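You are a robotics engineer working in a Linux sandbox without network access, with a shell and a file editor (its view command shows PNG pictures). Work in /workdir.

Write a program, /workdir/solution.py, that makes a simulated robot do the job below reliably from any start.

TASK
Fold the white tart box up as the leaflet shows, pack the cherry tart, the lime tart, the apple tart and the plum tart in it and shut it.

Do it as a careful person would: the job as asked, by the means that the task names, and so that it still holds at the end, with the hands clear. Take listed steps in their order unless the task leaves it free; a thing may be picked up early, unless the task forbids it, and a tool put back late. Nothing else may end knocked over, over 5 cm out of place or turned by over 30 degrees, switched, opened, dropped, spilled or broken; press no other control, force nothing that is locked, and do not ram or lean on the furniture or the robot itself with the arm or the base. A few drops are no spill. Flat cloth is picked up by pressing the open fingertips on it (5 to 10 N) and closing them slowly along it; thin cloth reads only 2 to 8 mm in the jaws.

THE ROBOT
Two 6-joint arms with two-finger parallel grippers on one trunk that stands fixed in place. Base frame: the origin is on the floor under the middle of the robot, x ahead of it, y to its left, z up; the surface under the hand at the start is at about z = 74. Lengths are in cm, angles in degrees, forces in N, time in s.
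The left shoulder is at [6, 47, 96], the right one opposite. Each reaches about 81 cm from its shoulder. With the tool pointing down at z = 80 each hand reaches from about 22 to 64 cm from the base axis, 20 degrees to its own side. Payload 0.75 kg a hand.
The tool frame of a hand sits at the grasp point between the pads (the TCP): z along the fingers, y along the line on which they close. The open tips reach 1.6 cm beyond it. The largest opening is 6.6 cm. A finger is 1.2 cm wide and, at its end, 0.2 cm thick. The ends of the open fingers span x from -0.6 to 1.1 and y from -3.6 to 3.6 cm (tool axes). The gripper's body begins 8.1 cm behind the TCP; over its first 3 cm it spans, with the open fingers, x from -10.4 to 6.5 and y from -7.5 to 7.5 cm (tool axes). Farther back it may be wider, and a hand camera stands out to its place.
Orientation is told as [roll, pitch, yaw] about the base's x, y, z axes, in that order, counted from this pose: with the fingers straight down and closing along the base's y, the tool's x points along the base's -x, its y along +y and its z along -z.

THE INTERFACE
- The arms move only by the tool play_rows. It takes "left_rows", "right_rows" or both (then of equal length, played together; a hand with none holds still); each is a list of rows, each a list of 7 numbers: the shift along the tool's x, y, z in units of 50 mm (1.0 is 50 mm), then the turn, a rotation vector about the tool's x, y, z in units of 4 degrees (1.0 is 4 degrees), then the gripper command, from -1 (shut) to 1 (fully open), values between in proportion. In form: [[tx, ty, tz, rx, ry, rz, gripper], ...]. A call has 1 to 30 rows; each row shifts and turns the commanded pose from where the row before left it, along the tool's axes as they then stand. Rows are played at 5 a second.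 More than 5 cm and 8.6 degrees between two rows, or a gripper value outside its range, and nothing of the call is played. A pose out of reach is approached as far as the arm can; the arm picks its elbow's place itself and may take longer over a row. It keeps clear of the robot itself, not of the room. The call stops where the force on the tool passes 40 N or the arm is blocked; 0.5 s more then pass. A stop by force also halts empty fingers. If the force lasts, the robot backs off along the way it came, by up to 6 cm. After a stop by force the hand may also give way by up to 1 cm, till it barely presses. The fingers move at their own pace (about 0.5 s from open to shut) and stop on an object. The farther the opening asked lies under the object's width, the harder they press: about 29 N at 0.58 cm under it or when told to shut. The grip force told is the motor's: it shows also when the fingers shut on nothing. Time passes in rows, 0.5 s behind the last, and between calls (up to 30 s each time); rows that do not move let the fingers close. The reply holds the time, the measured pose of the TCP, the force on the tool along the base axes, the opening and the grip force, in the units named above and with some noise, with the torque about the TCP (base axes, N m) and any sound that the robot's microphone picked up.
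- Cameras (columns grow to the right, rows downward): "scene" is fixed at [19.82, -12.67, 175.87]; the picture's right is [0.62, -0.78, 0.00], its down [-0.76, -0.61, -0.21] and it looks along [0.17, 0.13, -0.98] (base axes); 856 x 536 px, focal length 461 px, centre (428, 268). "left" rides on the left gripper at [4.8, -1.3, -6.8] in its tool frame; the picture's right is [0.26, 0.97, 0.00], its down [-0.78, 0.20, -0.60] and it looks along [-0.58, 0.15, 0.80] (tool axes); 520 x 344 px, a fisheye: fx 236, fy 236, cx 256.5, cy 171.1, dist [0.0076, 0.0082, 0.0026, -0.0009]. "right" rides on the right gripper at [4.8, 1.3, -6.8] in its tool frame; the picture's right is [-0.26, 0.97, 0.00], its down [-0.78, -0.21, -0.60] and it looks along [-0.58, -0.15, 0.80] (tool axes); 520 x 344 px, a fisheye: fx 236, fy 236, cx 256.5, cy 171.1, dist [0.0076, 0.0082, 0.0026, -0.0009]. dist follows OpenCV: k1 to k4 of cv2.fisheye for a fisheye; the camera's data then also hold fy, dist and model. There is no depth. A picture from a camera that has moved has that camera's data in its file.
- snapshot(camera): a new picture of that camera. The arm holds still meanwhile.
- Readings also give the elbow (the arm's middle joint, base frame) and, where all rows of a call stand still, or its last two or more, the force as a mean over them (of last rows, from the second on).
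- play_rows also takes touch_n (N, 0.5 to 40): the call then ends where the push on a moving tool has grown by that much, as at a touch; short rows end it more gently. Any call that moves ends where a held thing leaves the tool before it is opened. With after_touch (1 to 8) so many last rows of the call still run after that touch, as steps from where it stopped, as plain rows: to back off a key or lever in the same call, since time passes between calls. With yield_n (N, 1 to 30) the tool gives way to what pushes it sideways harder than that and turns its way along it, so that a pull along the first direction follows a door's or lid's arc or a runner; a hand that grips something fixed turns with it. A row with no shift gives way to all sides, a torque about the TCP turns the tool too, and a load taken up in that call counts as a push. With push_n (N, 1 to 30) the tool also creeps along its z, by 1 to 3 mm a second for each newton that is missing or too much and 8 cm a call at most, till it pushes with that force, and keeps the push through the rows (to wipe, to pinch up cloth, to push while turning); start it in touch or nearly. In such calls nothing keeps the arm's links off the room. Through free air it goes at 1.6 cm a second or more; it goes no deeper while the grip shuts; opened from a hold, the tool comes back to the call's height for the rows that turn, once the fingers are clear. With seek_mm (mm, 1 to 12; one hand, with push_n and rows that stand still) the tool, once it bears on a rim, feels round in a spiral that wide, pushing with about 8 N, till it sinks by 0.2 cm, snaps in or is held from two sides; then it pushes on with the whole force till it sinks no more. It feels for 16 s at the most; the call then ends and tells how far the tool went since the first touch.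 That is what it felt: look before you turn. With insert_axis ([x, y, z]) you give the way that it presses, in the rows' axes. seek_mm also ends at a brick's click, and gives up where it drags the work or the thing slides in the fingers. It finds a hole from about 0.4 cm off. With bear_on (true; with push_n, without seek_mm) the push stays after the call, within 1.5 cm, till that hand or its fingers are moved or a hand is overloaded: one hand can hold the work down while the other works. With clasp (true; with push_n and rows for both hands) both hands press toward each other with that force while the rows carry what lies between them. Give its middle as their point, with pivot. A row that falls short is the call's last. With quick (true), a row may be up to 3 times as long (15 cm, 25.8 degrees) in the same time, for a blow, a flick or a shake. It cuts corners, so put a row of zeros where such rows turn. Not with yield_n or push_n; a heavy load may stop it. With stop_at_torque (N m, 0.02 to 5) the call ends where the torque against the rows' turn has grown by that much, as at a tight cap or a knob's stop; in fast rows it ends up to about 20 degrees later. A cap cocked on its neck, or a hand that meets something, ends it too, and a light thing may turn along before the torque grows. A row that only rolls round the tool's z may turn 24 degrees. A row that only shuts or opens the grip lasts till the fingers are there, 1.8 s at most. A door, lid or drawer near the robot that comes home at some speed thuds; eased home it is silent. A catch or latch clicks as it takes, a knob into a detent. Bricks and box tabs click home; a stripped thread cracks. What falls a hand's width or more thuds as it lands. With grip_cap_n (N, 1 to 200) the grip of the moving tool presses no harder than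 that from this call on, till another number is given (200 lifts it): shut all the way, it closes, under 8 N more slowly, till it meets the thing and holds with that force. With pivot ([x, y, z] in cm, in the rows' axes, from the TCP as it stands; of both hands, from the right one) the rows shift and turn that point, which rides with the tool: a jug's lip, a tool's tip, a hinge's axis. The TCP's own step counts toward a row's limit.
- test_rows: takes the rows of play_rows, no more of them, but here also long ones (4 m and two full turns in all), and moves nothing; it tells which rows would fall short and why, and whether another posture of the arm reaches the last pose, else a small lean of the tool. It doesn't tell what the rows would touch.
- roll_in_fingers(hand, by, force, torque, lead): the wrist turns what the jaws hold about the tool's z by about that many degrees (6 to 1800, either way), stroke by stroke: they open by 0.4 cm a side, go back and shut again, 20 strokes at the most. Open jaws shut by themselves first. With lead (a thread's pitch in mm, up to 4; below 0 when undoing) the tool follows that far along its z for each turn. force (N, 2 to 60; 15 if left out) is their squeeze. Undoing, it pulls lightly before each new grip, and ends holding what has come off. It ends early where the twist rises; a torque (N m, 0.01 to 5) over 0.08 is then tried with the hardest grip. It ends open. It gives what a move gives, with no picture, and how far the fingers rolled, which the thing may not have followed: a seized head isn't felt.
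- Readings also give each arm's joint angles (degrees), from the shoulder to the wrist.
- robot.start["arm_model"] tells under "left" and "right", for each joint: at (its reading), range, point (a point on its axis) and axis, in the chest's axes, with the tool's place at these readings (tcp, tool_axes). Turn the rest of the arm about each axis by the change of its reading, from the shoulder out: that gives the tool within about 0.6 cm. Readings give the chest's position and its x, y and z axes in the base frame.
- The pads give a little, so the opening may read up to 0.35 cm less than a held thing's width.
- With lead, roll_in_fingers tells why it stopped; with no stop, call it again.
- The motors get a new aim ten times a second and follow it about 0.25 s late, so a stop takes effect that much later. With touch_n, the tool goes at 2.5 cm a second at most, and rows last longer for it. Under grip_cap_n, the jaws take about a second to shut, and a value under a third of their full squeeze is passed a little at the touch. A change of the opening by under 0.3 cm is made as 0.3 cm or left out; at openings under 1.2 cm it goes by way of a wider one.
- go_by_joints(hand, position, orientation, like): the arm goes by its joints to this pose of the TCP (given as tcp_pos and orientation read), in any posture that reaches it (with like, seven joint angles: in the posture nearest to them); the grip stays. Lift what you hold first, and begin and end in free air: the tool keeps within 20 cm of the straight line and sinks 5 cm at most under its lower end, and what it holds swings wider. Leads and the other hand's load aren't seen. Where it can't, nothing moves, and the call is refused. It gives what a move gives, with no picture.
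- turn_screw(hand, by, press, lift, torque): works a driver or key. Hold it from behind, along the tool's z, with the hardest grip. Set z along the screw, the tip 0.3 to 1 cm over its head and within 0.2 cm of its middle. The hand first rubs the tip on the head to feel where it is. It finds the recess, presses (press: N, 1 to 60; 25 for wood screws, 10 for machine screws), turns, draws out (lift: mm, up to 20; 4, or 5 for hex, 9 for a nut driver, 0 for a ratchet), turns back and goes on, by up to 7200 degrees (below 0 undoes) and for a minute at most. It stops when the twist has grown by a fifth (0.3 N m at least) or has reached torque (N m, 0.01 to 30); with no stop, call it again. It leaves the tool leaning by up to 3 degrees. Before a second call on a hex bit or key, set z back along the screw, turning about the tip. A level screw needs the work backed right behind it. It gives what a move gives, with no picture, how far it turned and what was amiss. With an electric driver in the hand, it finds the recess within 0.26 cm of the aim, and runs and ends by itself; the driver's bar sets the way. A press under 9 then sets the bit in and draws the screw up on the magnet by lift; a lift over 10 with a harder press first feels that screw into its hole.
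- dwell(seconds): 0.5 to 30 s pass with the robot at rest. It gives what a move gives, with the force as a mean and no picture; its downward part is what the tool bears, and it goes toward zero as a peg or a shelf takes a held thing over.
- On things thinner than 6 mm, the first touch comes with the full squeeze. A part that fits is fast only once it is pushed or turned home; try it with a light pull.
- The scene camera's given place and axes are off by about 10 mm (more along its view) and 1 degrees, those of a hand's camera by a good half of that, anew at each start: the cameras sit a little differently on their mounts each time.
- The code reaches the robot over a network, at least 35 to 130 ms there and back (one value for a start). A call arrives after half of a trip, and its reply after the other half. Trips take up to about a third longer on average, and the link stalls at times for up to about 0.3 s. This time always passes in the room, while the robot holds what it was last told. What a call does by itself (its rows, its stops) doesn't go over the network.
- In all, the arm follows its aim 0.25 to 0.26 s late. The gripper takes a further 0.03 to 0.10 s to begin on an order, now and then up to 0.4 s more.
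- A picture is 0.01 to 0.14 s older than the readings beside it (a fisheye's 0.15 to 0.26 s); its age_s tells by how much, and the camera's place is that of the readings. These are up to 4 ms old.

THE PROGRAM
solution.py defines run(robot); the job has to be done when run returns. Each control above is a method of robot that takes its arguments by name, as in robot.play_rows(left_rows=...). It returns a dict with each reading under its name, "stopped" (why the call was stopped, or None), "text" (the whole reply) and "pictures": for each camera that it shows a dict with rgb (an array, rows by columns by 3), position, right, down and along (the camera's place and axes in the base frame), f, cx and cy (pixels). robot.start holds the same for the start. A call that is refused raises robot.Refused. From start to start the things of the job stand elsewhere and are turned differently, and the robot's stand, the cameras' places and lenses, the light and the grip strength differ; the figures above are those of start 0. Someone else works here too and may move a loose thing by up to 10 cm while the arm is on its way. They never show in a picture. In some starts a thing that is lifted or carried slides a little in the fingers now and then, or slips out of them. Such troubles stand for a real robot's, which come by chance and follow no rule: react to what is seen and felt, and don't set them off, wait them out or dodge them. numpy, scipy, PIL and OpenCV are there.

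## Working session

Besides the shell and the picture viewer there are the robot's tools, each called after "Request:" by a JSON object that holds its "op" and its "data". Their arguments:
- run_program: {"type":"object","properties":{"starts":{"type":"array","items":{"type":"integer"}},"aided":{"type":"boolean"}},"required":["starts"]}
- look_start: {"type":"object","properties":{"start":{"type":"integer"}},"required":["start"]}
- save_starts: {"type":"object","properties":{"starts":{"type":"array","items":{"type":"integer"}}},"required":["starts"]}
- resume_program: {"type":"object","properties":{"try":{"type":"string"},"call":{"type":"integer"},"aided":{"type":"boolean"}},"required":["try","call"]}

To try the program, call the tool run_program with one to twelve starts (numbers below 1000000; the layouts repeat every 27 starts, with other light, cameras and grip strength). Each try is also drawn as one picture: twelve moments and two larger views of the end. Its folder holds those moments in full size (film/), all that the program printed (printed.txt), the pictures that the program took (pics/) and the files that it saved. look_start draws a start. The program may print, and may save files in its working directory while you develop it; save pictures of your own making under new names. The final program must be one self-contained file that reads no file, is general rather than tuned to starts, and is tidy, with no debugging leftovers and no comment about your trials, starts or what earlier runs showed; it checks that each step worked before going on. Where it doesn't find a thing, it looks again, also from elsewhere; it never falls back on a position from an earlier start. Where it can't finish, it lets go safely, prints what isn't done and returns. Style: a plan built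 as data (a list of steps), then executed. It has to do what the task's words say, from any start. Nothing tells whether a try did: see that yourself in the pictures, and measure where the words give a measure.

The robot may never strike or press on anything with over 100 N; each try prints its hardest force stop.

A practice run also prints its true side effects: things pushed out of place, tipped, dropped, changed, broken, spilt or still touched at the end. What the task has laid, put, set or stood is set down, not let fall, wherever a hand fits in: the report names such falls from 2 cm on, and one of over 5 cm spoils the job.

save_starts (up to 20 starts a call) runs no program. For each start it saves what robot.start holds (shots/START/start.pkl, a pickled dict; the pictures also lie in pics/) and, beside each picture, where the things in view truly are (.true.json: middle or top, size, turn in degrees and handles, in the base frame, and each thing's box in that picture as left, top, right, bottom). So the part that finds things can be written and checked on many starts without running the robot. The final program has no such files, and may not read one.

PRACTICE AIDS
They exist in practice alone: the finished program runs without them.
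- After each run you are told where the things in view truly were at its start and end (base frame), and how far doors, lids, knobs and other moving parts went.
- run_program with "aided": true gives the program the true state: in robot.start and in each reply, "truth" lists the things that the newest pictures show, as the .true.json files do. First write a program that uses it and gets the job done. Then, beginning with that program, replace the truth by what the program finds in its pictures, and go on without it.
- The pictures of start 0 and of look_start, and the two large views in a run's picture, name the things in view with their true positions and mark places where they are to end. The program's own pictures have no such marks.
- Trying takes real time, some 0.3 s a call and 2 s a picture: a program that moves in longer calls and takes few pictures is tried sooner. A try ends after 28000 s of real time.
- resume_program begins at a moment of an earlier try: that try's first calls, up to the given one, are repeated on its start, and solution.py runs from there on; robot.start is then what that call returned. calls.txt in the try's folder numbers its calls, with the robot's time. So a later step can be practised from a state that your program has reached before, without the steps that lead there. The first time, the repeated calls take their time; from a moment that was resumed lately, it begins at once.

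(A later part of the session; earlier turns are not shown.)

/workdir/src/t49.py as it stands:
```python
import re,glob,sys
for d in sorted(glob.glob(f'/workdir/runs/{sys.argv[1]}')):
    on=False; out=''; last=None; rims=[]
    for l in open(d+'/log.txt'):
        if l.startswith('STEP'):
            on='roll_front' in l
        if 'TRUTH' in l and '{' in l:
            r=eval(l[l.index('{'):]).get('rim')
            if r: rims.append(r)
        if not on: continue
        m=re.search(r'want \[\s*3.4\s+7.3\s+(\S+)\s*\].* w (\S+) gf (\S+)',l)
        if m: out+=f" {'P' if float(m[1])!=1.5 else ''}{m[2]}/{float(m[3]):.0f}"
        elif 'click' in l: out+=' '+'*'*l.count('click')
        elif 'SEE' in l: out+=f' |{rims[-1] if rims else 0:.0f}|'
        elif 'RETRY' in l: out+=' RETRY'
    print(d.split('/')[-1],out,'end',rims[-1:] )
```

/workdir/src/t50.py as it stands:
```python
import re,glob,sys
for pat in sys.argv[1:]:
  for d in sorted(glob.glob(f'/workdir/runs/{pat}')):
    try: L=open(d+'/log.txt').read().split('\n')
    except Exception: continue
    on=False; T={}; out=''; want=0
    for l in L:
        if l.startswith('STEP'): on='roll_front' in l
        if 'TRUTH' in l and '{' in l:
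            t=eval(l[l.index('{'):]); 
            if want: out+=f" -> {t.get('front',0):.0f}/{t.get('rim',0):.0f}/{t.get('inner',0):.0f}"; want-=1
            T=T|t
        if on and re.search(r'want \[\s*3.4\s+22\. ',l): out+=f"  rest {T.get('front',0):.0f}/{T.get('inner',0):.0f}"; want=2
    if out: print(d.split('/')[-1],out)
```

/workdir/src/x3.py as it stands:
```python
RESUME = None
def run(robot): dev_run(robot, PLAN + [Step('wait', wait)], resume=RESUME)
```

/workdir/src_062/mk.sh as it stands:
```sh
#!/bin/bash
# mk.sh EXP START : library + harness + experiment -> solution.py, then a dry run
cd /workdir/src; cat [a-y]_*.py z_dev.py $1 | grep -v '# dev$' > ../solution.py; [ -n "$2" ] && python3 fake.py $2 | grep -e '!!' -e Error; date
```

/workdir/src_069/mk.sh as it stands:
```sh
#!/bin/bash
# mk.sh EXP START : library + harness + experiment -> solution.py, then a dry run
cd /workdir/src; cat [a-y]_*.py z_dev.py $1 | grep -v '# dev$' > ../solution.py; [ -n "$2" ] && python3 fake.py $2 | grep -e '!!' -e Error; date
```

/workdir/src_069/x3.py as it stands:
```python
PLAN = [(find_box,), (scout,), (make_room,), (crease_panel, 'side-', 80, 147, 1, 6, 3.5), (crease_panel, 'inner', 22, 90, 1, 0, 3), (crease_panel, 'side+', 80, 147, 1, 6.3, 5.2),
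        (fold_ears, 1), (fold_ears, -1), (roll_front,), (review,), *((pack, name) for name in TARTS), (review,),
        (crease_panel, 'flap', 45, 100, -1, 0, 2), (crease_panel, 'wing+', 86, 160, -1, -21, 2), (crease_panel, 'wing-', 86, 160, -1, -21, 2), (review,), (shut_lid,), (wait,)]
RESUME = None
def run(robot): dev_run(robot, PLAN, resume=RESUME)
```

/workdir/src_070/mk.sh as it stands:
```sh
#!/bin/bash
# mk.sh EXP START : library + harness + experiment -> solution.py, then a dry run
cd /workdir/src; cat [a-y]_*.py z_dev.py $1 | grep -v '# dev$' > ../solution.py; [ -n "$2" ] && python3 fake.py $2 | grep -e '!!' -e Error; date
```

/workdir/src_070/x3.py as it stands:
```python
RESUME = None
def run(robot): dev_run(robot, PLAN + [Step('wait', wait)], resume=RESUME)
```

Request:
{"op": "resume_program", "data": {"try": "070_start1082", "call": 335, "aided": true}}

```text
start 1082: the program ran to its end; ended at 600 s after 66 calls; force stops 0; side effects: none; picture: runs/084_start1082/film.png
truly, at the start (base frame, cm): white tart box middle [48.3, 7.0, 74.1], turned 149.0 degrees; cherry tart middle [48.7, 32.5, 74.9], turned 16.0 degrees; white tart box inside top [48.2, 6.9, 74.3], turned 149.0 degrees; lime tart middle [35.6, -31.1, 74.9], turned 121.0 degrees; apple tart middle [61.1, 36.8, 74.9], turned 121.0 degrees; plum tart middle [62.8, -27.5, 74.9], turned -142.0 degrees; white tart box right side middle [39.1, 12.5, 74.1], turned to -0.0 degrees (shut 90.0, open 0.0); white tart box right front ear middle [44.6, 21.7, 74.1], turned to -0.0 degrees (shut 90.0, open 0.0); white tart box right back ear middle [33.6, 3.3, 74.1], turned to 0.0 degrees (shut 90.0, open 0.0); white tart box front wall middle [53.8, 16.2, 74.1],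 turned to -0.0 degrees (shut 90.0, open 0.0); white tart box wall top middle [55.3, 18.7, 74.1], turned to -0.0 degrees (shut 90.0, open 0.0); white tart box right lid wing middle [29.1, -6.3, 74.1], turned to 0.0 degrees (shut 90.0, open 0.0); white tart box inner wall middle [56.7, 21.1, 74.1], turned to -0.0 degrees (shut 90.0, open 0.0); white tart box lid middle [37.6, -11.0, 74.1], turned to 0.0 degrees (shut 90.0, open 0.0); white tart box back wall middle [42.8, -2.2, 74.1], turned to -0.0 degrees (shut 90.0, open 0.0); white tart box lid flap middle [32.6, -19.3, 74.1], turned to 0.0 degrees (shut 90.0, open 0.0)
truly, at the end (base frame, cm): white tart box middle [41.9, 2.1, 74.2], turned 179.0 degrees; cherry tart middle [48.7, 32.5, 74.9], turned 16.0 degrees; white tart box inside top [41.9, 2.0, 74.3], turned 179.0 degrees; lime tart middle [56.4, -32.6, 74.9], turned 106.0 degrees; apple tart middle [61.1, 36.8, 74.9], turned 121.0 degrees; plum tart middle [62.8, -27.5, 74.9], turned -142.0 degrees; white tart box wall top middle [42.0, 10.0, 79.3], turned to 89.6 degrees (shut 90.0, open 0.0); white tart box front wall middle [42.0, 10.3, 76.7], turned to 89.4 degrees (shut 90.0, open 0.0); white tart box inner wall middle [42.0, 9.6, 76.7], turned to 89.6 degrees (shut 90.0, open 0.0); white tart box right front ear middle [36.8, 10.1, 76.7], turned to 89.6 degrees (shut 90.0, open 0.0); white tart box right back ear middle [36.4, -5.4, 76.7], turned to 93.4 degrees (shut 90.0, open 0.0); white tart box left back ear middle [47.1, -5.6, 76.7], turned to 92.6 degrees (shut 90.0, open 0.0); white tart box back wall middle [41.7, -8.6, 74.2], turned to -0.0 degrees (shut 90.0, open 0.0); white tart box right side middle [33.7, 2.3, 76.7], turned to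 89.4 degrees (shut 90.0, open 0.0); white tart box lid middle [41.5, -18.8, 74.1], turned to 0.0 degrees (shut 90.0, open 0.0); white tart box left side middle [50.0, 2.0, 76.7], turned to 89.4 degrees (shut 90.0, open 0.0)
truly, parts that move: white tart box right side turns from 90 (shut) to 0 (open) degrees: -0 at the start, -0 to 92 on the way, 89.4 at the end; white tart box right front ear turns from 90 (shut) to 0 (open) degrees: -0 at the start, -0 to 118.4 on the way, 89.6 at the end; white tart box right back ear turns from 90 (shut) to 0 (open) degrees: 0 at the start, 0 to 93.6 on the way, 93.4 at the end; white tart box front wall turns from 90 (shut) to 0 (open) degrees: -0 at the start, -0.1 to 91.2 on the way, 89.4 at the end; white tart box wall top turns from 90 (shut) to 0 (open) degrees: -0 at the start, -0 to 89.6 on the way, 89.6 at the end; white tart box right lid wing turns from 90 (shut) to 0 (open) degrees: 0 at the start, 0 to 0.4 on the way, 0.3 at the end; white tart box inner wall turns from 90 (shut) to 0 (open) degrees: -0 at the start, -0 to 124.2 on the way, 89.6 at the end; white tart box lid turns from 90 (shut) to 0 (open) degrees: 0 at the start, -0.1 to 0.1 on the way, 0 at the end
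```

Request:
{"op": "resume_program", "data": {"try": "077_start1082", "call": 414, "aided": true}}

```text
start 1082: the program ran to its end; ended at 909 s after 156 calls; force stops 0; side effects: none; picture: runs/085_start1082/film.png
truly, at the start (base frame, cm): white tart box middle [48.3, 7.0, 74.1], turned 149.0 degrees; cherry tart middle [48.7, 32.5, 74.9], turned 16.0 degrees; white tart box inside top [48.2, 6.9, 74.3], turned 149.0 degrees; lime tart middle [35.6, -31.1, 74.9], turned 121.0 degrees; apple tart middle [61.1, 36.8, 74.9], turned 121.0 degrees; plum tart middle [62.8, -27.5, 74.9], turned -142.0 degrees; white tart box right side middle [39.1, 12.5, 74.1], turned to -0.0 degrees (shut 90.0, open 0.0); white tart box right front ear middle [44.6, 21.7, 74.1], turned to -0.0 degrees (shut 90.0, open 0.0); white tart box right back ear middle [33.6, 3.3, 74.1], turned to 0.0 degrees (shut 90.0, open 0.0); white tart box front wall middle [53.8, 16.2, 74.1], turned to -0.0 degrees (shut 90.0, open 0.0); white tart box wall top middle [55.3, 18.7, 74.1], turned to -0.0 degrees (shut 90.0, open 0.0); white tart box right lid wing middle [29.1, -6.3, 74.1], turned to 0.0 degrees (shut 90.0, open 0.0); white tart box inner wall middle [56.7, 21.1, 74.1], turned to -0.0 degrees (shut 90.0, open 0.0); white tart box lid middle [37.6, -11.0, 74.1], turned to 0.0 degrees (shut 90.0, open 0.0); white tart box back wall middle [42.8, -2.2, 74.1], turned to -0.0 degrees (shut 90.0, open 0.0); white tart box lid flap middle [32.6, -19.3, 74.1], turned to 0.0 degrees (shut 90.0, open 0.0)
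truly, at the end (base frame, cm): white tart box middle [41.5, 1.1, 74.2], turned 180.0 degrees; cherry tart middle [48.7, 32.5, 74.9], turned 16.0 degrees; white tart box inside top [41.5, 0.9, 74.3], turned 180.0 degrees; lime tart middle [56.4, -32.6, 74.9], turned 106.0 degrees; apple tart middle [61.1, 36.8, 74.9], turned 121.0 degrees; plum tart middle [62.8, -27.5, 74.9], turned -142.0 degrees; white tart box wall top middle [41.5, 8.9, 79.3], turned to 88.3 degrees (shut 90.0, open 0.0); white tart box front wall middle [41.5, 9.3, 76.7], turned to 89.4 degrees (shut 90.0, open 0.0); white tart box inner wall middle [41.5, 8.6, 76.8], turned to 90.9 degrees (shut 90.0, open 0.0); white tart box right front ear middle [36.2, 9.0, 76.7], turned to 89.6 degrees (shut 90.0, open 0.0); white tart box right back ear middle [36.1, -6.6, 76.7], turned to 93.0 degrees (shut 90.0, open 0.0); white tart box left back ear middle [46.8, -6.6, 76.7], turned to 92.2 degrees (shut 90.0, open 0.0); white tart box back wall middle [41.4, -9.6, 74.2], turned to -0.1 degrees (shut 90.0, open 0.0); white tart box right side middle [33.3, 1.1, 76.7], turned to 89.2 degrees (shut 90.0, open 0.0); white tart box lid middle [41.4, -19.8, 74.1], turned to 0.1 degrees (shut 90.0, open 0.0); white tart box left side middle [49.6, 1.0, 76.7], turned to 89.2 degrees (shut 90.0, open 0.0)
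truly, parts that move: white tart box right side turns from 90 (shut) to 0 (open) degrees: -0 at the start, -0 to 92.1 on the way, 89.2 at the end; white tart box right front ear turns from 90 (shut) to 0 (open) degrees: -0 at the start, -0 to 103.1 on the way, 89.6 at the end; white tart box right back ear turns from 90 (shut) to 0 (open) degrees: 0 at the start, 0 to 93.5 on the way, 93 at the end; white tart box front wall turns from 90 (shut) to 0 (open) degrees: -0 at the start, -0 to 90.6 on the way, 89.4 at the end; white tart box wall top turns from 90 (shut) to 0 (open) degrees: -0 at the start, -5.6 to 88.3 on the way, 88.3 at the end; white tart box right lid wing turns from 90 (shut) to 0 (open) degrees: 0 at the start, 0 to 0.3 on the way, 0.3 at the end; white tart box inner wall turns from 90 (shut) to 0 (open) degrees: -0 at the start, -0 to 130.7 on the way, 90.9 at the end; white tart box lid turns from 90 (shut) to 0 (open) degrees: 0 at the start, -0.2 to 0.1 on the way, 0.1 at the end
Trying again to roll the front wall over the ears: the front wall is not in the jaws
Trying again to roll the front wall over the ears: the front wall is not in the jaws
Trying again to roll the front wall over the ears: the front wall is not in the jaws
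Trying again to roll the front wall over the ears: the inner wall would not go down over the ears
```

```bash
cd /workdir/src && python3 t49.py '08[45]_*'; python3 t50.py '084*' '085*'; grep -h "SEE\|RETRY\|FAILED" ../runs/08[45]*/log.txt | cut -c1-100
```

```text
084_start1082  |1| |1| P0.92/28 0.8/33 0.88/6 ** |79| end [89.6]
085_start1082  |-1| P0.18/33 RETRY |1| P0.18/33 RETRY |1| P0.18/33 RETRY |1| P4.54/31 P4.26/32 P3.99/33 P3.99/33 P3.96/33 P3.93/32 RETRY |1| P3.35/31 P0.8/33 0.8/33 0.88/7 0.8/30 0.87/6 ** |79| end [88.3]
084_start1082   rest 0/50 -> 79/3/62 -> 90/8/92
085_start1082   rest 6/83 -> 13/4/123 -> 6/2/84  rest 6/84 -> 13/4/122 -> 6/1/84  rest 6/84 -> 13/4/122 -> 2/3/124  rest 6/84 -> 64/2/84 -> 61/0/84
   SEE [39.54  2.9   0.28] {'inner': 36.7, 'side+': 82.2, 'front ear+': 94.4, 'back ear+': 92.9, 'si
   SEE [39.52  2.79  0.42] {'inner': 36.8, 'side+': 82.4, 'front ear+': 92.4, 'back ear+': 92.9, 'si
   SEE [39.05  2.73 -0.8 ] {'inner': 51.6, 'side+': 82.4, 'front ear+': 92.4, 'back ear+': 93.0, 'si
   SEE [39.1   2.87 -0.87] {'rim': 6.5, 'inner': 45.1, 'side+': 82.1, 'front ear+': 92.8, 'back ear+
   SEE [41.18  1.89 -0.22] {'rim': 6.1, 'inner': 45.0, 'side+': 82.1, 'front ear+': 92.6, 'back ear+
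   SEE [41.58  2.02 -0.69] {'front': 87.5, 'rim': 91.0, 'inner': 90.0, 'side+': 88.0, 'front ear+': 
   SEE [41.59  1.94 -0.7 ] {'front': 88.8, 'rim': 90.1, 'inner': 90.0, 'side+': 88.9, 'front ear+': 
   SEE [40.9   1.31  0.63] {'front': 5.8, 'rim': 1.0, 'inner': 81.5, 'side+': 81.3, 'front ear+': 94
   RETRY the front wall is not in the jaws
   SEE [40.97  1.22  0.62] {'front': 5.5, 'rim': 2.3, 'inner': 82.6, 'side+': 82.0, 'front ear+': 94
   RETRY the front wall is not in the jaws
   SEE [40.97  1.02  0.63] {'front': 5.6, 'rim': 2.1, 'inner': 82.4, 'side+': 82.0, 'front ear+': 94
   RETRY the front wall is not in the jaws
   SEE [41.06  0.88  0.59] {'front': 5.9, 'rim': 2.3, 'inner': 82.4, 'side+': 81.9, 'front ear+': 94
   RETRY the inner wall would not go down over the ears
   SEE [41.14  0.72  0.4 ] {'front': 39.8, 'rim': 28.2, 'inner': 68.5, 'side+': 82.0, 'front ear+': 
   SEE [41.17  0.87  0.02] {'front': 87.6, 'rim': 90.9, 'inner': 90.0, 'side+': 88.0, 'front ear+': 
   SEE [41.16  0.9   0.05] {'front': 88.7, 'rim': 90.1, 'inner': 90.0, 'side+': 88.7, 'front ear+': 
```

```bash
cd /workdir/runs && grep -n "TRUTH\|STEP" 084_start1082/log.txt | sed -E "s/, 'back ear.*//; s/TRUTH \([^)]*\)//" | cut -c1-170 | sed -n 1,50p; grep "l want \[3.4" 084_start1082/log.txt | sed -E "s/ T \[[^]]*\]//" | cut -c1-140
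```

```text
1:STEP 8 after call 335 t=485 crease_panel ['inner', 42, 112, 1, 0, 3]
6:   [338] left  {'inner': 35.9, 'front ear+': 92.2, 'front ear-': 94.1
7:   [339] right  {'inner': 35.9, 'front ear+': 92.2, 'front ear-': 94.1
11:   [342] left  {'inner': 35.9, 'side+': 82.2, 'side-': 80.9, 'front ear+': 92.2, 'front ear-': 94.1}
13:   [344] left  {'inner': 35.9, 'side+': 82.2, 'side-': 80.9, 'front ear+': 92.2, 'front ear-': 94.1
14:   [345] right  {'inner': 35.9, 'side+': 82.2, 'side-': 80.9, 'front ear+': 92.2, 'front ear-': 94.1
26:   [353] right  {'rim': 10.5, 'inner': 102.5, 'side+': 82.2, 'side-': 92.0, 'front ear+': 92.2, 'front ear-': 118.4
29:   [356] left  {'rim': 1.4, 'inner': 50.1, 'side+': 82.1, 'side-': 79.8, 'front ear+': 92.2, 'front ear-': 92.9}
31:   [358] left  {'rim': 1.4, 'inner': 50.1, 'side+': 82.1, 'side-': 79.8, 'front ear+': 92.2, 'front ear-': 92.9
32:   [359] right  {'rim': 1.4, 'inner': 50.1, 'side+': 82.1, 'side-': 79.8, 'front ear+': 92.2, 'front ear-': 92.9
34:STEP 9 after call 359 t=520 roll_front []
37:   [361] left  {'rim': 1.4, 'inner': 50.1, 'side-': 79.8, 'front ear+': 92.2, 'front ear-': 92.9
38:   [362] right  {'rim': 1.4, 'inner': 50.1, 'side-': 79.8, 'front ear+': 92.2, 'front ear-': 92.9
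44:   [365] left  {'rim': 1.3, 'inner': 49.8, 'front ear+': 92.2, 'front ear-': 92.9
45:   [366] right  {'rim': 1.3, 'inner': 49.8, 'front ear+': 92.2, 'front ear-': 92.9
52:   [372] right  {'front': 79.4, 'rim': 3.3, 'inner': 61.9, 'side+': 82.1, 'side-': 79.8, 'front ear+': 92.1, 'front ear-': 92.9
54:   [374] right  {'front': 90.3, 'rim': 8.2, 'inner': 92.1, 'side+': 82.1, 'side-': 82.1, 'front ear+': 92.1, 'front ear-': 104.0
56:   [376] right  {'front': 91.2, 'rim': 1.3, 'inner': 106.4, 'side+': 82.9, 'side-': 85.0, 'front ear+': 97.2, 'front ear-': 102.4
58:   [378] right  {'front': 90.6, 'rim': 52.5, 'inner': 123.9, 'side+': 87.3, 'side-': 87.4, 'front ear+': 90.0, 'front ear-': 90.0
67:   [387] right  {'front': 90.4, 'rim': 62.5, 'inner': 117.2, 'side+': 88.0, 'side-': 88.0, 'front ear+': 89.9, 'front ear-': 89.9
69:   [389] right  {'front': 90.3, 'rim': 68.9, 'inner': 111.1, 'side+': 88.3, 'side-': 88.3, 'front ear+': 89.8, 'front ear-': 89.8
72:   [391] right  {'front': 90.5, 'rim': 79.9, 'inner': 100.5, 'side+': 88.8, 'side-': 88.8, 'front ear+': 90.0, 'front ear-': 90.0
78:   [395] left  {'front': 89.6, 'rim': 78.7, 'inner': 100.3, 'side-': 88.8, 'front ear+': 89.6, 'front ear-': 89.6
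79:   [396] right  {'front': 89.6, 'rim': 78.7, 'inner': 100.3, 'side-': 88.8, 'front ear+': 89.6, 'front ear-': 89.6
83:STEP 10 after call 398 t=596 survey []
86:   [400] left  {'front': 89.4, 'rim': 89.6, 'inner': 89.6, 'side-': 89.4, 'front ear+': 89.6, 'front ear-': 89.6
87:   [401] right  {'front': 89.4, 'rim': 89.6, 'inner': 89.6, 'side-': 89.4, 'front ear+': 89.6, 'front ear-': 89.6
89:STEP 11 after call 401 t=600
[371] t=552 l want [3.4  6.64 8.72] off [-0.24 -0.46 -0.39] r [-0.5  0.4 -0.1] F [-1.  1. -3.] w 5.03 gf 0.0
[373] t=554 l want [3.4 4.1 5.4] off [-0.13 -0.28 -0.15] r [-0.7  0.  -0.3] F [-4.  2.  6.] w 5.26 gf 1.0
[375] t=555 l want [3.4 5.2 2.5] off [-0.01 -0.69  2.11] r [-1.4 -0.3 -0.3] F [-14.  12.  26.] w 4.21 gf 27.1
[377] t=559 l want [3.4  7.3  2.48] off [0.31 0.05 0.33] r [-0.4 -0.6  0. ] F [0. 0. 4.] w 0.92 gf 28.0
[379] t=562 l want [3.4 7.3 1.5] off [-0.25  0.14 -0.27] r [ 0.2  0.4 -0.2] F [-3.  3.  7.] w 0.8 gf 32.9
[380] t=564 l want [3.4 7.3 1.5] off [-0.19  0.14 -0.33] r [ 0.1  0.3 -0.2] F [ 1. -1.  7.] w 0.88 gf 5.6
[393] t=585 l want [3.4 6.5 9. ] off [-0.08 -0.01 -0.56] r [-0.1  0.2 -0.3] F [-0.  0. -3.] w 2.7 gf 0.1
```

```bash
cd /workdir/src && rm -rf ../src_086 && cp -r . ../src_086 && ./mk.sh x3.py 15
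```

```text
!! sim time 1025.8000000000013
!! rows 519 be4259a89812f7f42ff120e0178c4a4b
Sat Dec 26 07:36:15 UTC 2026
```

Request:
{"op": "run_program", "data": {"starts": [1110,1112,1116,1117,1118,1120,1122,1125,1126,1127,1128,1129], "aided": true}}

```text
start 1110: the program ran to its end; ended at 867 s after 608 calls; force stops 0; side effects: none; picture: runs/086_start1110/film.png
truly, at the start (base frame, cm): white tart box middle [41.6, 5.5, 74.1], turned 166.0 degrees; cherry tart middle [39.0, 33.4, 74.9], turned 62.0 degrees; white tart box inside top [41.5, 5.3, 74.3], turned 166.0 degrees; lime tart middle [47.4, -30.0, 74.9], turned 151.0 degrees; apple tart middle [65.1, 19.4, 74.9], turned 47.0 degrees; plum tart middle [56.6, -31.3, 74.9], turned 171.0 degrees; white tart box right front ear middle [33.8, 18.5, 74.1], turned to -0.0 degrees (shut 90.0, open 0.0); white tart box right side middle [31.2, 8.1, 74.1], turned to -0.0 degrees (shut 90.0, open 0.0); white tart box front wall middle [44.1, 15.9, 74.1], turned to -0.0 degrees (shut 90.0, open 0.0); white tart box lid middle [36.5, -14.8, 74.1], turned to 0.0 degrees (shut 90.0, open 0.0); white tart box right lid wing middle [27.1, -12.8, 74.1], turned to 0.0 degrees (shut 90.0, open 0.0); white tart box wall top middle [44.8, 18.7, 74.1], turned to -0.0 degrees (shut 90.0, open 0.0); white tart box inner wall middle [45.5, 21.5, 74.1], turned to -0.0 degrees (shut 90.0, open 0.0); white tart box lid flap middle [34.2, -24.3, 74.1], turned to 0.0 degrees (shut 90.0, open 0.0); white tart box back wall middle [39.0, -4.9, 74.1], turned to -0.0 degrees (shut 90.0, open 0.0); white tart box right back ear middle [28.6, -2.3, 74.1], turned to 0.0 degrees (shut 90.0, open 0.0)
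truly, at the end (base frame, cm): white tart box inside top [39.4, 2.3, 74.3], turned 179.0 degrees; white tart box wall top middle [39.6, 10.3, 79.3], turned to 89.9 degrees (shut 90.0, open 0.0); white tart box front wall middle [39.6, 10.6, 76.7], turned to 89.4 degrees (shut 90.0, open 0.0); white tart box inner wall middle [39.6, 9.9, 76.7], turned to 89.3 degrees (shut 90.0, open 0.0); white tart box lid middle [39.4, 1.8, 78.9], turned to 94.0 degrees (shut 90.0, open 0.0); white tart box right side middle [31.2, 2.6, 76.7], turned to 89.6 degrees (shut 90.0, open 0.0); white tart box right lid wing middle [31.7, 2.2, 76.9], turned to 89.5 degrees (shut 90.0, open 0.0); white tart box left side middle [47.6, 2.3, 76.7], turned to 89.6 degrees (shut 90.0, open 0.0); white tart box back wall middle [39.2, -5.8, 76.7], turned to 88.4 degrees (shut 90.0, open 0.0); spindle holder middle [44.8, 42.0, 75.2], turned -90.0 degrees; hand wheel middle [30.3, 44.8, 75.7], turned -90.0 degrees; pressing plate middle [44.8, 53.0, 79.5], turned -90.0 degrees; basket handle middle [50.0, -46.8, 80.6], turned 0.0 degrees; thumb nut middle [34.3, 55.5, 74.7], turned -90.0 degrees; basket handle middle [50.0, -51.2, 80.6], turned 0.0 degrees; thumb nut middle [27.3, 55.5, 74.7], turned -90.0 degrees
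truly, parts that move: white tart box right front ear turns from 90 (shut) to 0 (open) degrees: -0 at the start, -33.2 to 172 on the way, 89.6 at the end; white tart box right side turns from 90 (shut) to 0 (open) degrees: -0 at the start, -0 to 150.5 on the way, 89.6 at the end; white tart box front wall turns from 90 (shut) to 0 (open) degrees: -0 at the start, -0.2 to 90.6 on the way, 89.4 at the end; white tart box lid turns from 90 (shut) to 0 (open) degrees: 0 at the start, -2.1 to 94 on the way, 94 at the end; white tart box right lid wing turns from 90 (shut) to 0 (open) degrees: 0 at the start, 0 to 160.3 on the way, 89.5 at the end; white tart box wall top turns from 90 (shut) to 0 (open) degrees: -0 at the start, -0 to 91.4 on the way, 89.9 at the end; white tart box inner wall turns from 90 (shut) to 0 (open) degrees: -0 at the start, -0 to 124.1 on the way, 89.3 at the end; white tart box lid flap turns from 90 (shut) to 0 (open) degrees: 0 at the start, 0 to 115.1 on the way, 85.8 at the end

start 1112: the program ran to its end; ended at 1054 s after 712 calls; force stops 2, the hardest at 40 N; side effects: none; picture: runs/086_start1112/film.png
truly, at the start (base frame, cm): white tart box middle [49.7, 1.5, 74.1], turned 170.0 degrees; cherry tart middle [35.5, 21.9, 74.9], turned 87.0 degrees; white tart box inside top [49.7, 1.3, 74.3], turned 170.0 degrees; lime tart middle [37.5, -39.1, 74.9], turned 25.0 degrees; apple tart middle [33.4, 29.9, 74.9], turned 143.0 degrees; plum tart middle [57.5, -40.2, 74.9], turned 137.0 degrees; white tart box right lid wing middle [36.6, -17.8, 74.1], turned to 0.0 degrees (shut 90.0, open 0.0); white tart box lid middle [46.2, -19.2, 74.1], turned to 0.0 degrees (shut 90.0, open 0.0); white tart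 box right back ear middle [37.4, -7.2, 74.1], turned to 0.0 degrees (shut 90.0, open 0.0); white tart box back wall middle [47.9, -9.1, 74.1], turned to -0.0 degrees (shut 90.0, open 0.0); white tart box lid flap middle [44.5, -28.8, 74.1], turned to 0.0 degrees (shut 90.0, open 0.0); white tart box left lid wing middle [55.6, -21.1, 74.1], turned to 0.0 degrees (shut 90.0, open 0.0); white tart box right side middle [39.2, 3.3, 74.1], turned to -0.0 degrees (shut 90.0, open 0.0); white tart box left back ear middle [58.5, -10.9, 74.1], turned to 0.0 degrees (shut 90.0, open 0.0); white tart box right front ear middle [41.0, 13.9, 74.1], turned to -0.0 degrees (shut 90.0, open 0.0); white tart box left side middle [60.3, -0.4, 74.1], turned to -0.0 degrees (shut 90.0, open 0.0)
truly, at the end (base frame, cm): white tart box inside top [40.0, 2.0, 74.3], turned -180.0 degrees; white tart box wall top middle [39.9, 10.0, 79.3], turned to 89.0 degrees (shut 90.0, open 0.0); white tart box front wall middle [39.9, 10.3, 76.7], turned to 89.4 degrees (shut 90.0, open 0.0); white tart box inner wall middle [39.9, 9.6, 76.7], turned to 90.2 degrees (shut 90.0, open 0.0); white tart box lid flap middle [39.9, 9.2, 76.6], turned to 85.3 degrees (shut 90.0, open 0.0); white tart box lid middle [40.0, 1.5, 79.0], turned to 94.4 degrees (shut 90.0, open 0.0); white tart box right side middle [31.8, 2.1, 76.7], turned to 89.6 degrees (shut 90.0, open 0.0); white tart box right lid wing middle [32.3, 1.7, 77.0], turned to 90.1 degrees (shut 90.0, open 0.0); white tart box left side middle [48.1, 2.2, 76.7], turned to 89.6 degrees (shut 90.0, open 0.0); hand wheel middle [40.3, 39.8, 75.7], turned -90.0 degrees; drain bung middle [51.8, 37.0, 77.1], turned -90.0 degrees; white tart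 box back wall middle [40.0, -6.1, 76.7], turned to 87.7 degrees (shut 90.0, open 0.0); spindle holder middle [54.8, 37.0, 75.2], turned -90.0 degrees; press spindle middle [57.8, 37.0, 78.3], turned -90.0 degrees; thumb nut middle [44.3, 50.5, 74.7], turned -90.0 degrees; pressing plate middle [54.8, 48.0, 79.5], turned -90.0 degrees
truly, parts that move: white tart box right lid wing turns from 90 (shut) to 0 (open) degrees: 0 at the start, 0 to 159.6 on the way, 90.1 at the end; white tart box lid turns from 90 (shut) to 0 (open) degrees: 0 at the start, -2.1 to 94.4 on the way, 94.4 at the end; white tart box right back ear turns from 90 (shut) to 0 (open) degrees: 0 at the start, -14 to 172 on the way, 89.6 at the end; white tart box back wall turns from 90 (shut) to 0 (open) degrees: -0 at the start, -0.1 to 90.6 on the way, 87.7 at the end; white tart box lid flap turns from 90 (shut) to 0 (open) degrees: 0 at the start, 0 to 113.3 on the way, 85.3 at the end; white tart box left lid wing turns from 90 (shut) to 0 (open) degrees: 0 at the start, 0 to 163.9 on the way, 93.9 at the end; white tart box right side turns from 90 (shut) to 0 (open) degrees: -0 at the start, -0 to 141.4 on the way, 89.6 at the end; white tart box left back ear turns from 90 (shut) to 0 (open) degrees: 0 at the start, -16.8 to 172 on the way, 89.6 at the end
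Trying again to roll the front wall over the ears: stopped in row 5 (right hand): the force on the tool passed its limit at 40 N (the readings are from after the stop); the commanded pose is now the measured one
Trying again to roll the front wall over the ears: stopped in row 5 (right hand): the force on the tool passed its limit at 40 N (the readings are from after the stop); the commanded pose is now the measured one

start 1116: the program ran to its end; ended at 890 s after 612 calls; force stops 0; side effects: none; picture: runs/086_start1116/film.png
truly, at the start (base frame, cm): white tart box middle [42.2, 9.3, 74.1], turned 153.0 degrees; cherry tart middle [38.5, 33.3, 74.9], turned 79.0 degrees; white tart box inside top [42.1, 9.2, 74.3], turned 153.0 degrees; lime tart middle [36.6, -36.9, 74.9], turned -73.0 degrees; apple tart middle [49.7, 30.9, 74.9], turned -56.0 degrees; plum tart middle [64.0, -34.5, 74.9], turned -98.0 degrees; white tart box lid middle [32.6, -9.3, 74.1], turned to 0.0 degrees (shut 90.0, open 0.0); white tart box lid flap middle [28.2, -17.9, 74.1], turned to 0.0 degrees (shut 90.0, open 0.0); white tart box left lid wing middle [41.1, -14.0, 74.1], turned to 0.0 degrees (shut 90.0, open 0.0); white tart box right lid wing middle [23.9, -5.1, 74.1], turned to 0.0 degrees (shut 90.0, open 0.0); white tart box back wall middle [37.3, -0.2, 74.1], turned to -0.0 degrees (shut 90.0, open 0.0); white tart box right front ear middle [37.6, 23.8, 74.1], turned to -0.0 degrees (shut 90.0, open 0.0); white tart box right side middle [32.7, 14.2, 74.1], turned to -0.0 degrees (shut 90.0, open 0.0); white tart box left back ear middle [46.8, -5.1, 74.1], turned to 0.0 degrees (shut 90.0, open 0.0); white tart box front wall middle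 [47.1, 18.9, 74.1], turned to -0.0 degrees (shut 90.0, open 0.0); white tart box wall top middle [48.4, 21.4, 74.1], turned to -0.0 degrees (shut 90.0, open 0.0)
truly, at the end (base frame, cm): white tart box inside top [39.8, 2.9, 74.3], turned -180.0 degrees; white tart box wall top middle [39.7, 10.9, 79.3], turned to 89.2 degrees (shut 90.0, open 0.0); white tart box front wall middle [39.7, 11.3, 76.7], turned to 89.4 degrees (shut 90.0, open 0.0); white tart box inner wall middle [39.7, 10.6, 76.7], turned to 90.1 degrees (shut 90.0, open 0.0); white tart box lid flap middle [39.7, 10.1, 76.5], turned to 85.0 degrees (shut 90.0, open 0.0); white tart box lid middle [39.8, 2.4, 78.9], turned to 94.7 degrees (shut 90.0, open 0.0); white tart box right side middle [31.6, 3.0, 76.7], turned to 89.7 degrees (shut 90.0, open 0.0); white tart box right lid wing middle [32.0, 2.6, 76.9], turned to 89.7 degrees (shut 90.0, open 0.0); white tart box left side middle [47.9, 3.1, 76.7], turned to 89.7 degrees (shut 90.0, open 0.0); white tart box back wall middle [39.8, -5.2, 76.7], turned to 87.7 degrees (shut 90.0, open 0.0); drain bung middle [46.8, 42.0, 77.1], turned -90.0 degrees; hand wheel middle [35.3, 44.8, 75.7], turned -90.0 degrees; press spindle middle [52.8, 42.0, 78.3], turned -90.0 degrees; spindle holder middle [49.8, 42.0, 75.2], turned -90.0 degrees; pressing plate middle [49.8, 53.0, 79.5], turned -90.0 degrees; thumb nut middle [32.3, 55.5, 74.7], turned -90.0 degrees
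truly, parts that move: white tart box lid turns from 90 (shut) to 0 (open) degrees: 0 at the start, -0.4 to 94.7 on the way, 94.7 at the end; white tart box lid flap turns from 90 (shut) to 0 (open) degrees: 0 at the start, 0 to 114 on the way, 85 at the end; white tart box left lid wing turns from 90 (shut) to 0 (open) degrees: 0 at the start, 0 to 161.5 on the way, 91.6 at the end; white tart box right lid wing turns from 90 (shut) to 0 (open) degrees: 0 at the start, 0 to 159.5 on the way, 89.7 at the end; white tart box back wall turns from 90 (shut) to 0 (open) degrees: -0 at the start, -0.4 to 90.6 on the way, 87.7 at the end; white tart box right front ear turns from 90 (shut) to 0 (open) degrees: -0 at the start, -26.4 to 172 on the way, 89.6 at the end; white tart box right side turns from 90 (shut) to 0 (open) degrees: -0 at the start, -0 to 145.9 on the way, 89.7 at the end; white tart box left back ear turns from 90 (shut) to 0 (open) degrees: 0 at the start, -22.7 to 172 on the way, 89.5 at the end

start 1117: the program ran to its end; ended at 928 s after 606 calls; force stops 1, the hardest at 40 N; side effects: none; picture: runs/086_start1117/film.png
truly, at the start (base frame, cm): white tart box middle [39.6, -1.8, 74.1], turned -154.0 degrees; cherry tart middle [32.8, 33.5, 74.9], turned -168.0 degrees; white tart box inside top [39.7, -1.9, 74.3], turned -154.0 degrees; lime tart middle [35.7, -34.5, 74.9], turned -86.0 degrees; apple tart middle [44.4, 29.8, 74.9], turned 101.0 degrees; plum tart middle [55.6, -37.2, 74.9], turned 95.0 degrees; white tart box right back ear middle [34.6, -16.0, 74.1], turned to 0.0 degrees (shut 90.0, open 0.0); white tart box right lid wing middle [40.1, -25.1, 74.1], turned to 0.0 degrees (shut 90.0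, open 0.0); white tart box back wall middle [44.3, -11.4, 74.1], turned to -0.0 degrees (shut 90.0, open 0.0); white tart box lid middle [48.6, -20.6, 74.1], turned to 0.0 degrees (shut 90.0, open 0.0); white tart box right side middle [30.0, -6.4, 74.1], turned to -0.0 degrees (shut 90.0, open 0.0); white tart box right front ear middle [25.3, 3.3, 74.1], turned to -0.0 degrees (shut 90.0, open 0.0); white tart box wall top middle [33.7, 10.5, 74.1], turned to -0.0 degrees (shut 90.0, open 0.0); white tart box inner wall middle [32.5, 13.1, 74.1], turned to 0.0 degrees (shut 90.0, open 0.0); white tart box front wall middle [35.0, 7.9, 74.1], turned to -0.0 degrees (shut 90.0, open 0.0); white tart box lid flap middle [52.8, -29.4, 74.1], turned to 0.0 degrees (shut 90.0, open 0.0)
truly, at the end (base frame, cm): white tart box inside top [40.7, 2.6, 74.3], turned -179.0 degrees; white tart box wall top middle [40.6, 10.7, 79.3], turned to 90.1 degrees (shut 90.0, open 0.0); white tart box front wall middle [40.6, 11.0, 76.7], turned to 89.4 degrees (shut 90.0, open 0.0); white tart box inner wall middle [40.6, 10.3, 76.7], turned to 89.1 degrees (shut 90.0, open 0.0); white tart box lid middle [40.7, 2.1, 78.9], turned to 94.4 degrees (shut 90.0, open 0.0); white tart box right side middle [32.6, 2.6, 76.7], turned to 89.6 degrees (shut 90.0, open 0.0); white tart box right lid wing middle [33.1, 2.2, 76.9], turned to 90.7 degrees (shut 90.0, open 0.0); white tart box left side middle [48.9, 3.0, 76.7], turned to 89.6 degrees (shut 90.0, open 0.0); white tart box back wall middle [40.9, -5.4, 76.7], turned to 88.1 degrees (shut 90.0, open 0.0); drain bung middle [46.8, 42.0, 77.1], turned -90.0 degrees; press spindle middle [52.8, 42.0, 78.3], turned -90.0 degrees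; spindle holder middle [49.8, 42.0, 75.2], turned -90.0 degrees; hand wheel middle [35.3, 44.8, 75.7], turned -90.0 degrees; pressing plate middle [49.8, 53.0, 79.5], turned -90.0 degrees; basket handle middle [55.0, -46.8, 80.6], turned 0.0 degrees; thumb nut middle [32.3, 55.5, 74.7], turned -90.0 degrees
truly, parts that move: white tart box right back ear turns from 90 (shut) to 0 (open) degrees: 0 at the start, -16.4 to 172 on the way, 90.1 at the end; white tart box right lid wing turns from 90 (shut) to 0 (open) degrees: 0 at the start, 0 to 161.9 on the way, 90.7 at the end; white tart box back wall turns from 90 (shut) to 0 (open) degrees: -0 at the start, -0.2 to 90.6 on the way, 88.1 at the end; white tart box lid turns from 90 (shut) to 0 (open) degrees: 0 at the start, -1.3 to 94.4 on the way, 94.4 at the end; white tart box right side turns from 90 (shut) to 0 (open) degrees: -0 at the start, -0 to 142.2 on the way, 89.6 at the end; white tart box right front ear turns from 90 (shut) to 0 (open) degrees: -0 at the start, -16.4 to 172 on the way, 89.6 at the end; white tart box wall top turns from 90 (shut) to 0 (open) degrees: -0 at the start, -0 to 90.5 on the way, 90.1 at the end; white tart box inner wall turns from 90 (shut) to 0 (open) degrees: 0 at the start, 0 to 123.3 on the way, 89.1 at the end
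Trying again to roll the front wall over the ears: stopped in row 5 (right hand): the force on the tool passed its limit at 40 N (the readings are from after the stop); the commanded pose is now the measured one

start 1118: the program ran to its end; ended at 1000 s after 670 calls; force stops 0; side effects: none; picture: runs/086_start1118/film.png
truly, at the start (base frame, cm): white tart box middle [47.1, -0.4, 74.1], turned -166.0 degrees; cherry tart middle [39.6, 27.2, 74.9], turned 133.0 degrees; white tart box inside top [47.2, -0.6, 74.3], turned -166.0 degrees; lime tart middle [37.4, -30.0, 74.9], turned -157.0 degrees; apple tart middle [65.7, 15.0, 74.9], turned 24.0 degrees; plum tart middle [58.5, -39.4, 74.9], turned -131.0 degrees; white tart box inner wall middle [43.0, 15.6, 74.1], turned to -0.0 degrees (shut 90.0, open 0.0); white tart box wall top middle [43.7, 12.8, 74.1], turned to -0.0 degrees (shut 90.0, open 0.0); white tart box front wall middle [44.5, 10.0, 74.1], turned to -0.0 degrees (shut 90.0, open 0.0); white tart box right front ear middle [34.1, 7.4, 74.1], turned to -0.0 degrees (shut 90.0, open 0.0); white tart box left front ear middle [54.8, 12.7, 74.1], turned to -0.0 degrees (shut 90.0, open 0.0); white tart box right side middle [36.7, -3.0, 74.1], turned to -0.0 degrees (shut 90.0, open 0.0); white tart box right back ear middle [39.4, -13.4, 74.1], turned to 0.0 degrees (shut 90.0, open 0.0); drain bung middle [51.8, 37.0, 77.1], turned -90.0 degrees; hand wheel middle [40.3, 39.8, 75.7], turned -90.0 degrees; white tart box left side middle [57.5, 2.3, 74.1], turned to -0.0 degrees (shut 90.0, open 0.0)
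truly, at the end (base frame, cm): white tart box inside top [39.3, 2.8, 74.3], turned -178.0 degrees; white tart box wall top middle [39.0, 10.8, 79.3], turned to 89.3 degrees (shut 90.0, open 0.0); white tart box front wall middle [39.0, 11.2, 76.7], turned to 89.4 degrees (shut 90.0, open 0.0); white tart box inner wall middle [39.0, 10.4, 76.7], turned to 89.9 degrees (shut 90.0, open 0.0); white tart box lid middle [39.3, 2.3, 78.9], turned to 94.5 degrees (shut 90.0, open 0.0); white tart box right side middle [31.2, 2.7, 76.7], turned to 89.7 degrees (shut 90.0, open 0.0); white tart box right lid wing middle [31.6, 2.2, 76.9], turned to 90.1 degrees (shut 90.0, open 0.0); white tart box left side middle [47.5, 3.3, 76.7], turned to 89.7 degrees (shut 90.0, open 0.0); hand wheel middle [40.3, 39.8, 75.7], turned -90.0 degrees; drain bung middle [51.8, 37.0, 77.1], turned -90.0 degrees; white tart box back wall middle [39.6, -5.3, 76.7], turned to 87.9 degrees (shut 90.0, open 0.0); spindle holder middle [54.8, 37.0, 75.2], turned -90.0 degrees; press spindle middle [57.8, 37.0, 78.3], turned -90.0 degrees; thumb nut middle [44.3, 50.5, 74.7], turned -90.0 degrees; pressing plate middle [54.8, 48.0, 79.5], turned -90.0 degrees; basket handle middle [60.0, -51.8, 80.6], turned 0.0 degrees
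truly, parts that move: white tart box inner wall turns from 90 (shut) to 0 (open) degrees: -0 at the start, -0 to 121.3 on the way, 89.9 at the end; white tart box wall top turns from 90 (shut) to 0 (open) degrees: -0 at the start, -0 to 90.8 on the way, 89.3 at the end; white tart box front wall turns from 90 (shut) to 0 (open) degrees: -0 at the start, -0.2 to 91.4 on the way, 89.4 at the end; white tart box right front ear turns from 90 (shut) to 0 (open) degrees: -0 at the start, -15.6 to 172 on the way, 89.6 at the end; white tart box left front ear turns from 90 (shut) to 0 (open) degrees: -0 at the start, -15.9 to 172 on the way, 89.6 at the end; white tart box right side turns from 90 (shut) to 0 (open) degrees: -0 at the start, -0 to 141.9 on the way, 89.7 at the end; white tart box right back ear turns from 90 (shut) to 0 (open) degrees: 0 at the start, -15.5 to 172 on the way, 89.6 at the end; white tart box left side turns from 90 (shut) to 0 (open) degrees: -0 at the start, -0 to 142 on the way, 89.7 at the end

start 1120: the program ran to its end; ended at 1074 s after 698 calls; force stops 0; side effects: none; picture: runs/086_start1120/film.png
truly, at the start (base frame, cm): white tart box middle [38.8, 4.7, 74.1], turned 166.0 degrees; cherry tart middle [36.0, 32.2, 74.9], turned -83.0 degrees; white tart box inside top [38.8, 4.6, 74.3], turned 166.0 degrees; lime tart middle [40.4, -31.6, 74.9], turned 25.0 degrees; apple tart middle [67.8, 19.0, 74.9], turned 132.0 degrees; plum tart middle [50.7, -27.3, 74.9], turned 105.0 degrees; white tart box lid middle [33.6, -15.6, 74.1], turned to 0.0 degrees (shut 90.0, open 0.0); white tart box back wall middle [36.2, -5.7, 74.1], turned to -0.0 degrees (shut 90.0, open 0.0); white tart box right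 lid wing middle [24.2, -13.5, 74.1], turned to 0.0 degrees (shut 90.0, open 0.0); white tart box right back ear middle [25.8, -3.0, 74.1], turned to 0.0 degrees (shut 90.0, open 0.0); white tart box left lid wing middle [42.9, -18.3, 74.1], turned to 0.0 degrees (shut 90.0, open 0.0); white tart box left back ear middle [46.5, -8.3, 74.1], turned to 0.0 degrees (shut 90.0, open 0.0); white tart box lid flap middle [31.2, -25.0, 74.1], turned to 0.0 degrees (shut 90.0, open 0.0); white tart box right side middle [28.4, 7.4, 74.1], turned to -0.0 degrees (shut 90.0, open 0.0); white tart box right front ear middle [31.1, 17.8, 74.1], turned to -0.0 degrees (shut 90.0, open 0.0); white tart box left side middle [49.2, 2.1, 74.1], turned to -0.0 degrees (shut 90.0, open 0.0)
truly, at the end (base frame, cm): white tart box inside top [39.5, 2.5, 74.3], turned -179.0 degrees; white tart box wall top middle [39.4, 10.5, 79.3], turned to 86.8 degrees (shut 90.0, open 0.0); white tart box front wall middle [39.4, 10.8, 76.7], turned to 89.4 degrees (shut 90.0, open 0.0); white tart box inner wall middle [39.4, 10.1, 76.8], turned to 92.3 degrees (shut 90.0, open 0.0); white tart box lid middle [39.5, 1.9, 78.9], turned to 94.4 degrees (shut 90.0, open 0.0); white tart box right side middle [31.3, 2.5, 76.7], turned to 89.6 degrees (shut 90.0, open 0.0); white tart box right lid wing middle [31.7, 2.1, 77.0], turned to 88.5 degrees (shut 90.0, open 0.0); white tart box left side middle [47.6, 2.7, 76.7], turned to 89.6 degrees (shut 90.0, open 0.0); white tart box back wall middle [39.6, -5.6, 76.7], turned to 87.9 degrees (shut 90.0, open 0.0); drain bung middle [46.8, 42.0, 77.1], turned -90.0 degrees; hand wheel middle [35.3, 44.8, 75.7], turned -90.0 degrees; press spindle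 middle [52.8, 42.0, 78.3], turned -90.0 degrees; spindle holder middle [49.8, 42.0, 75.2], turned -90.0 degrees; pressing plate middle [49.8, 53.0, 79.5], turned -90.0 degrees; basket handle middle [55.0, -46.8, 80.6], turned 0.0 degrees; basket handle middle [55.0, -51.2, 80.6], turned 0.0 degrees
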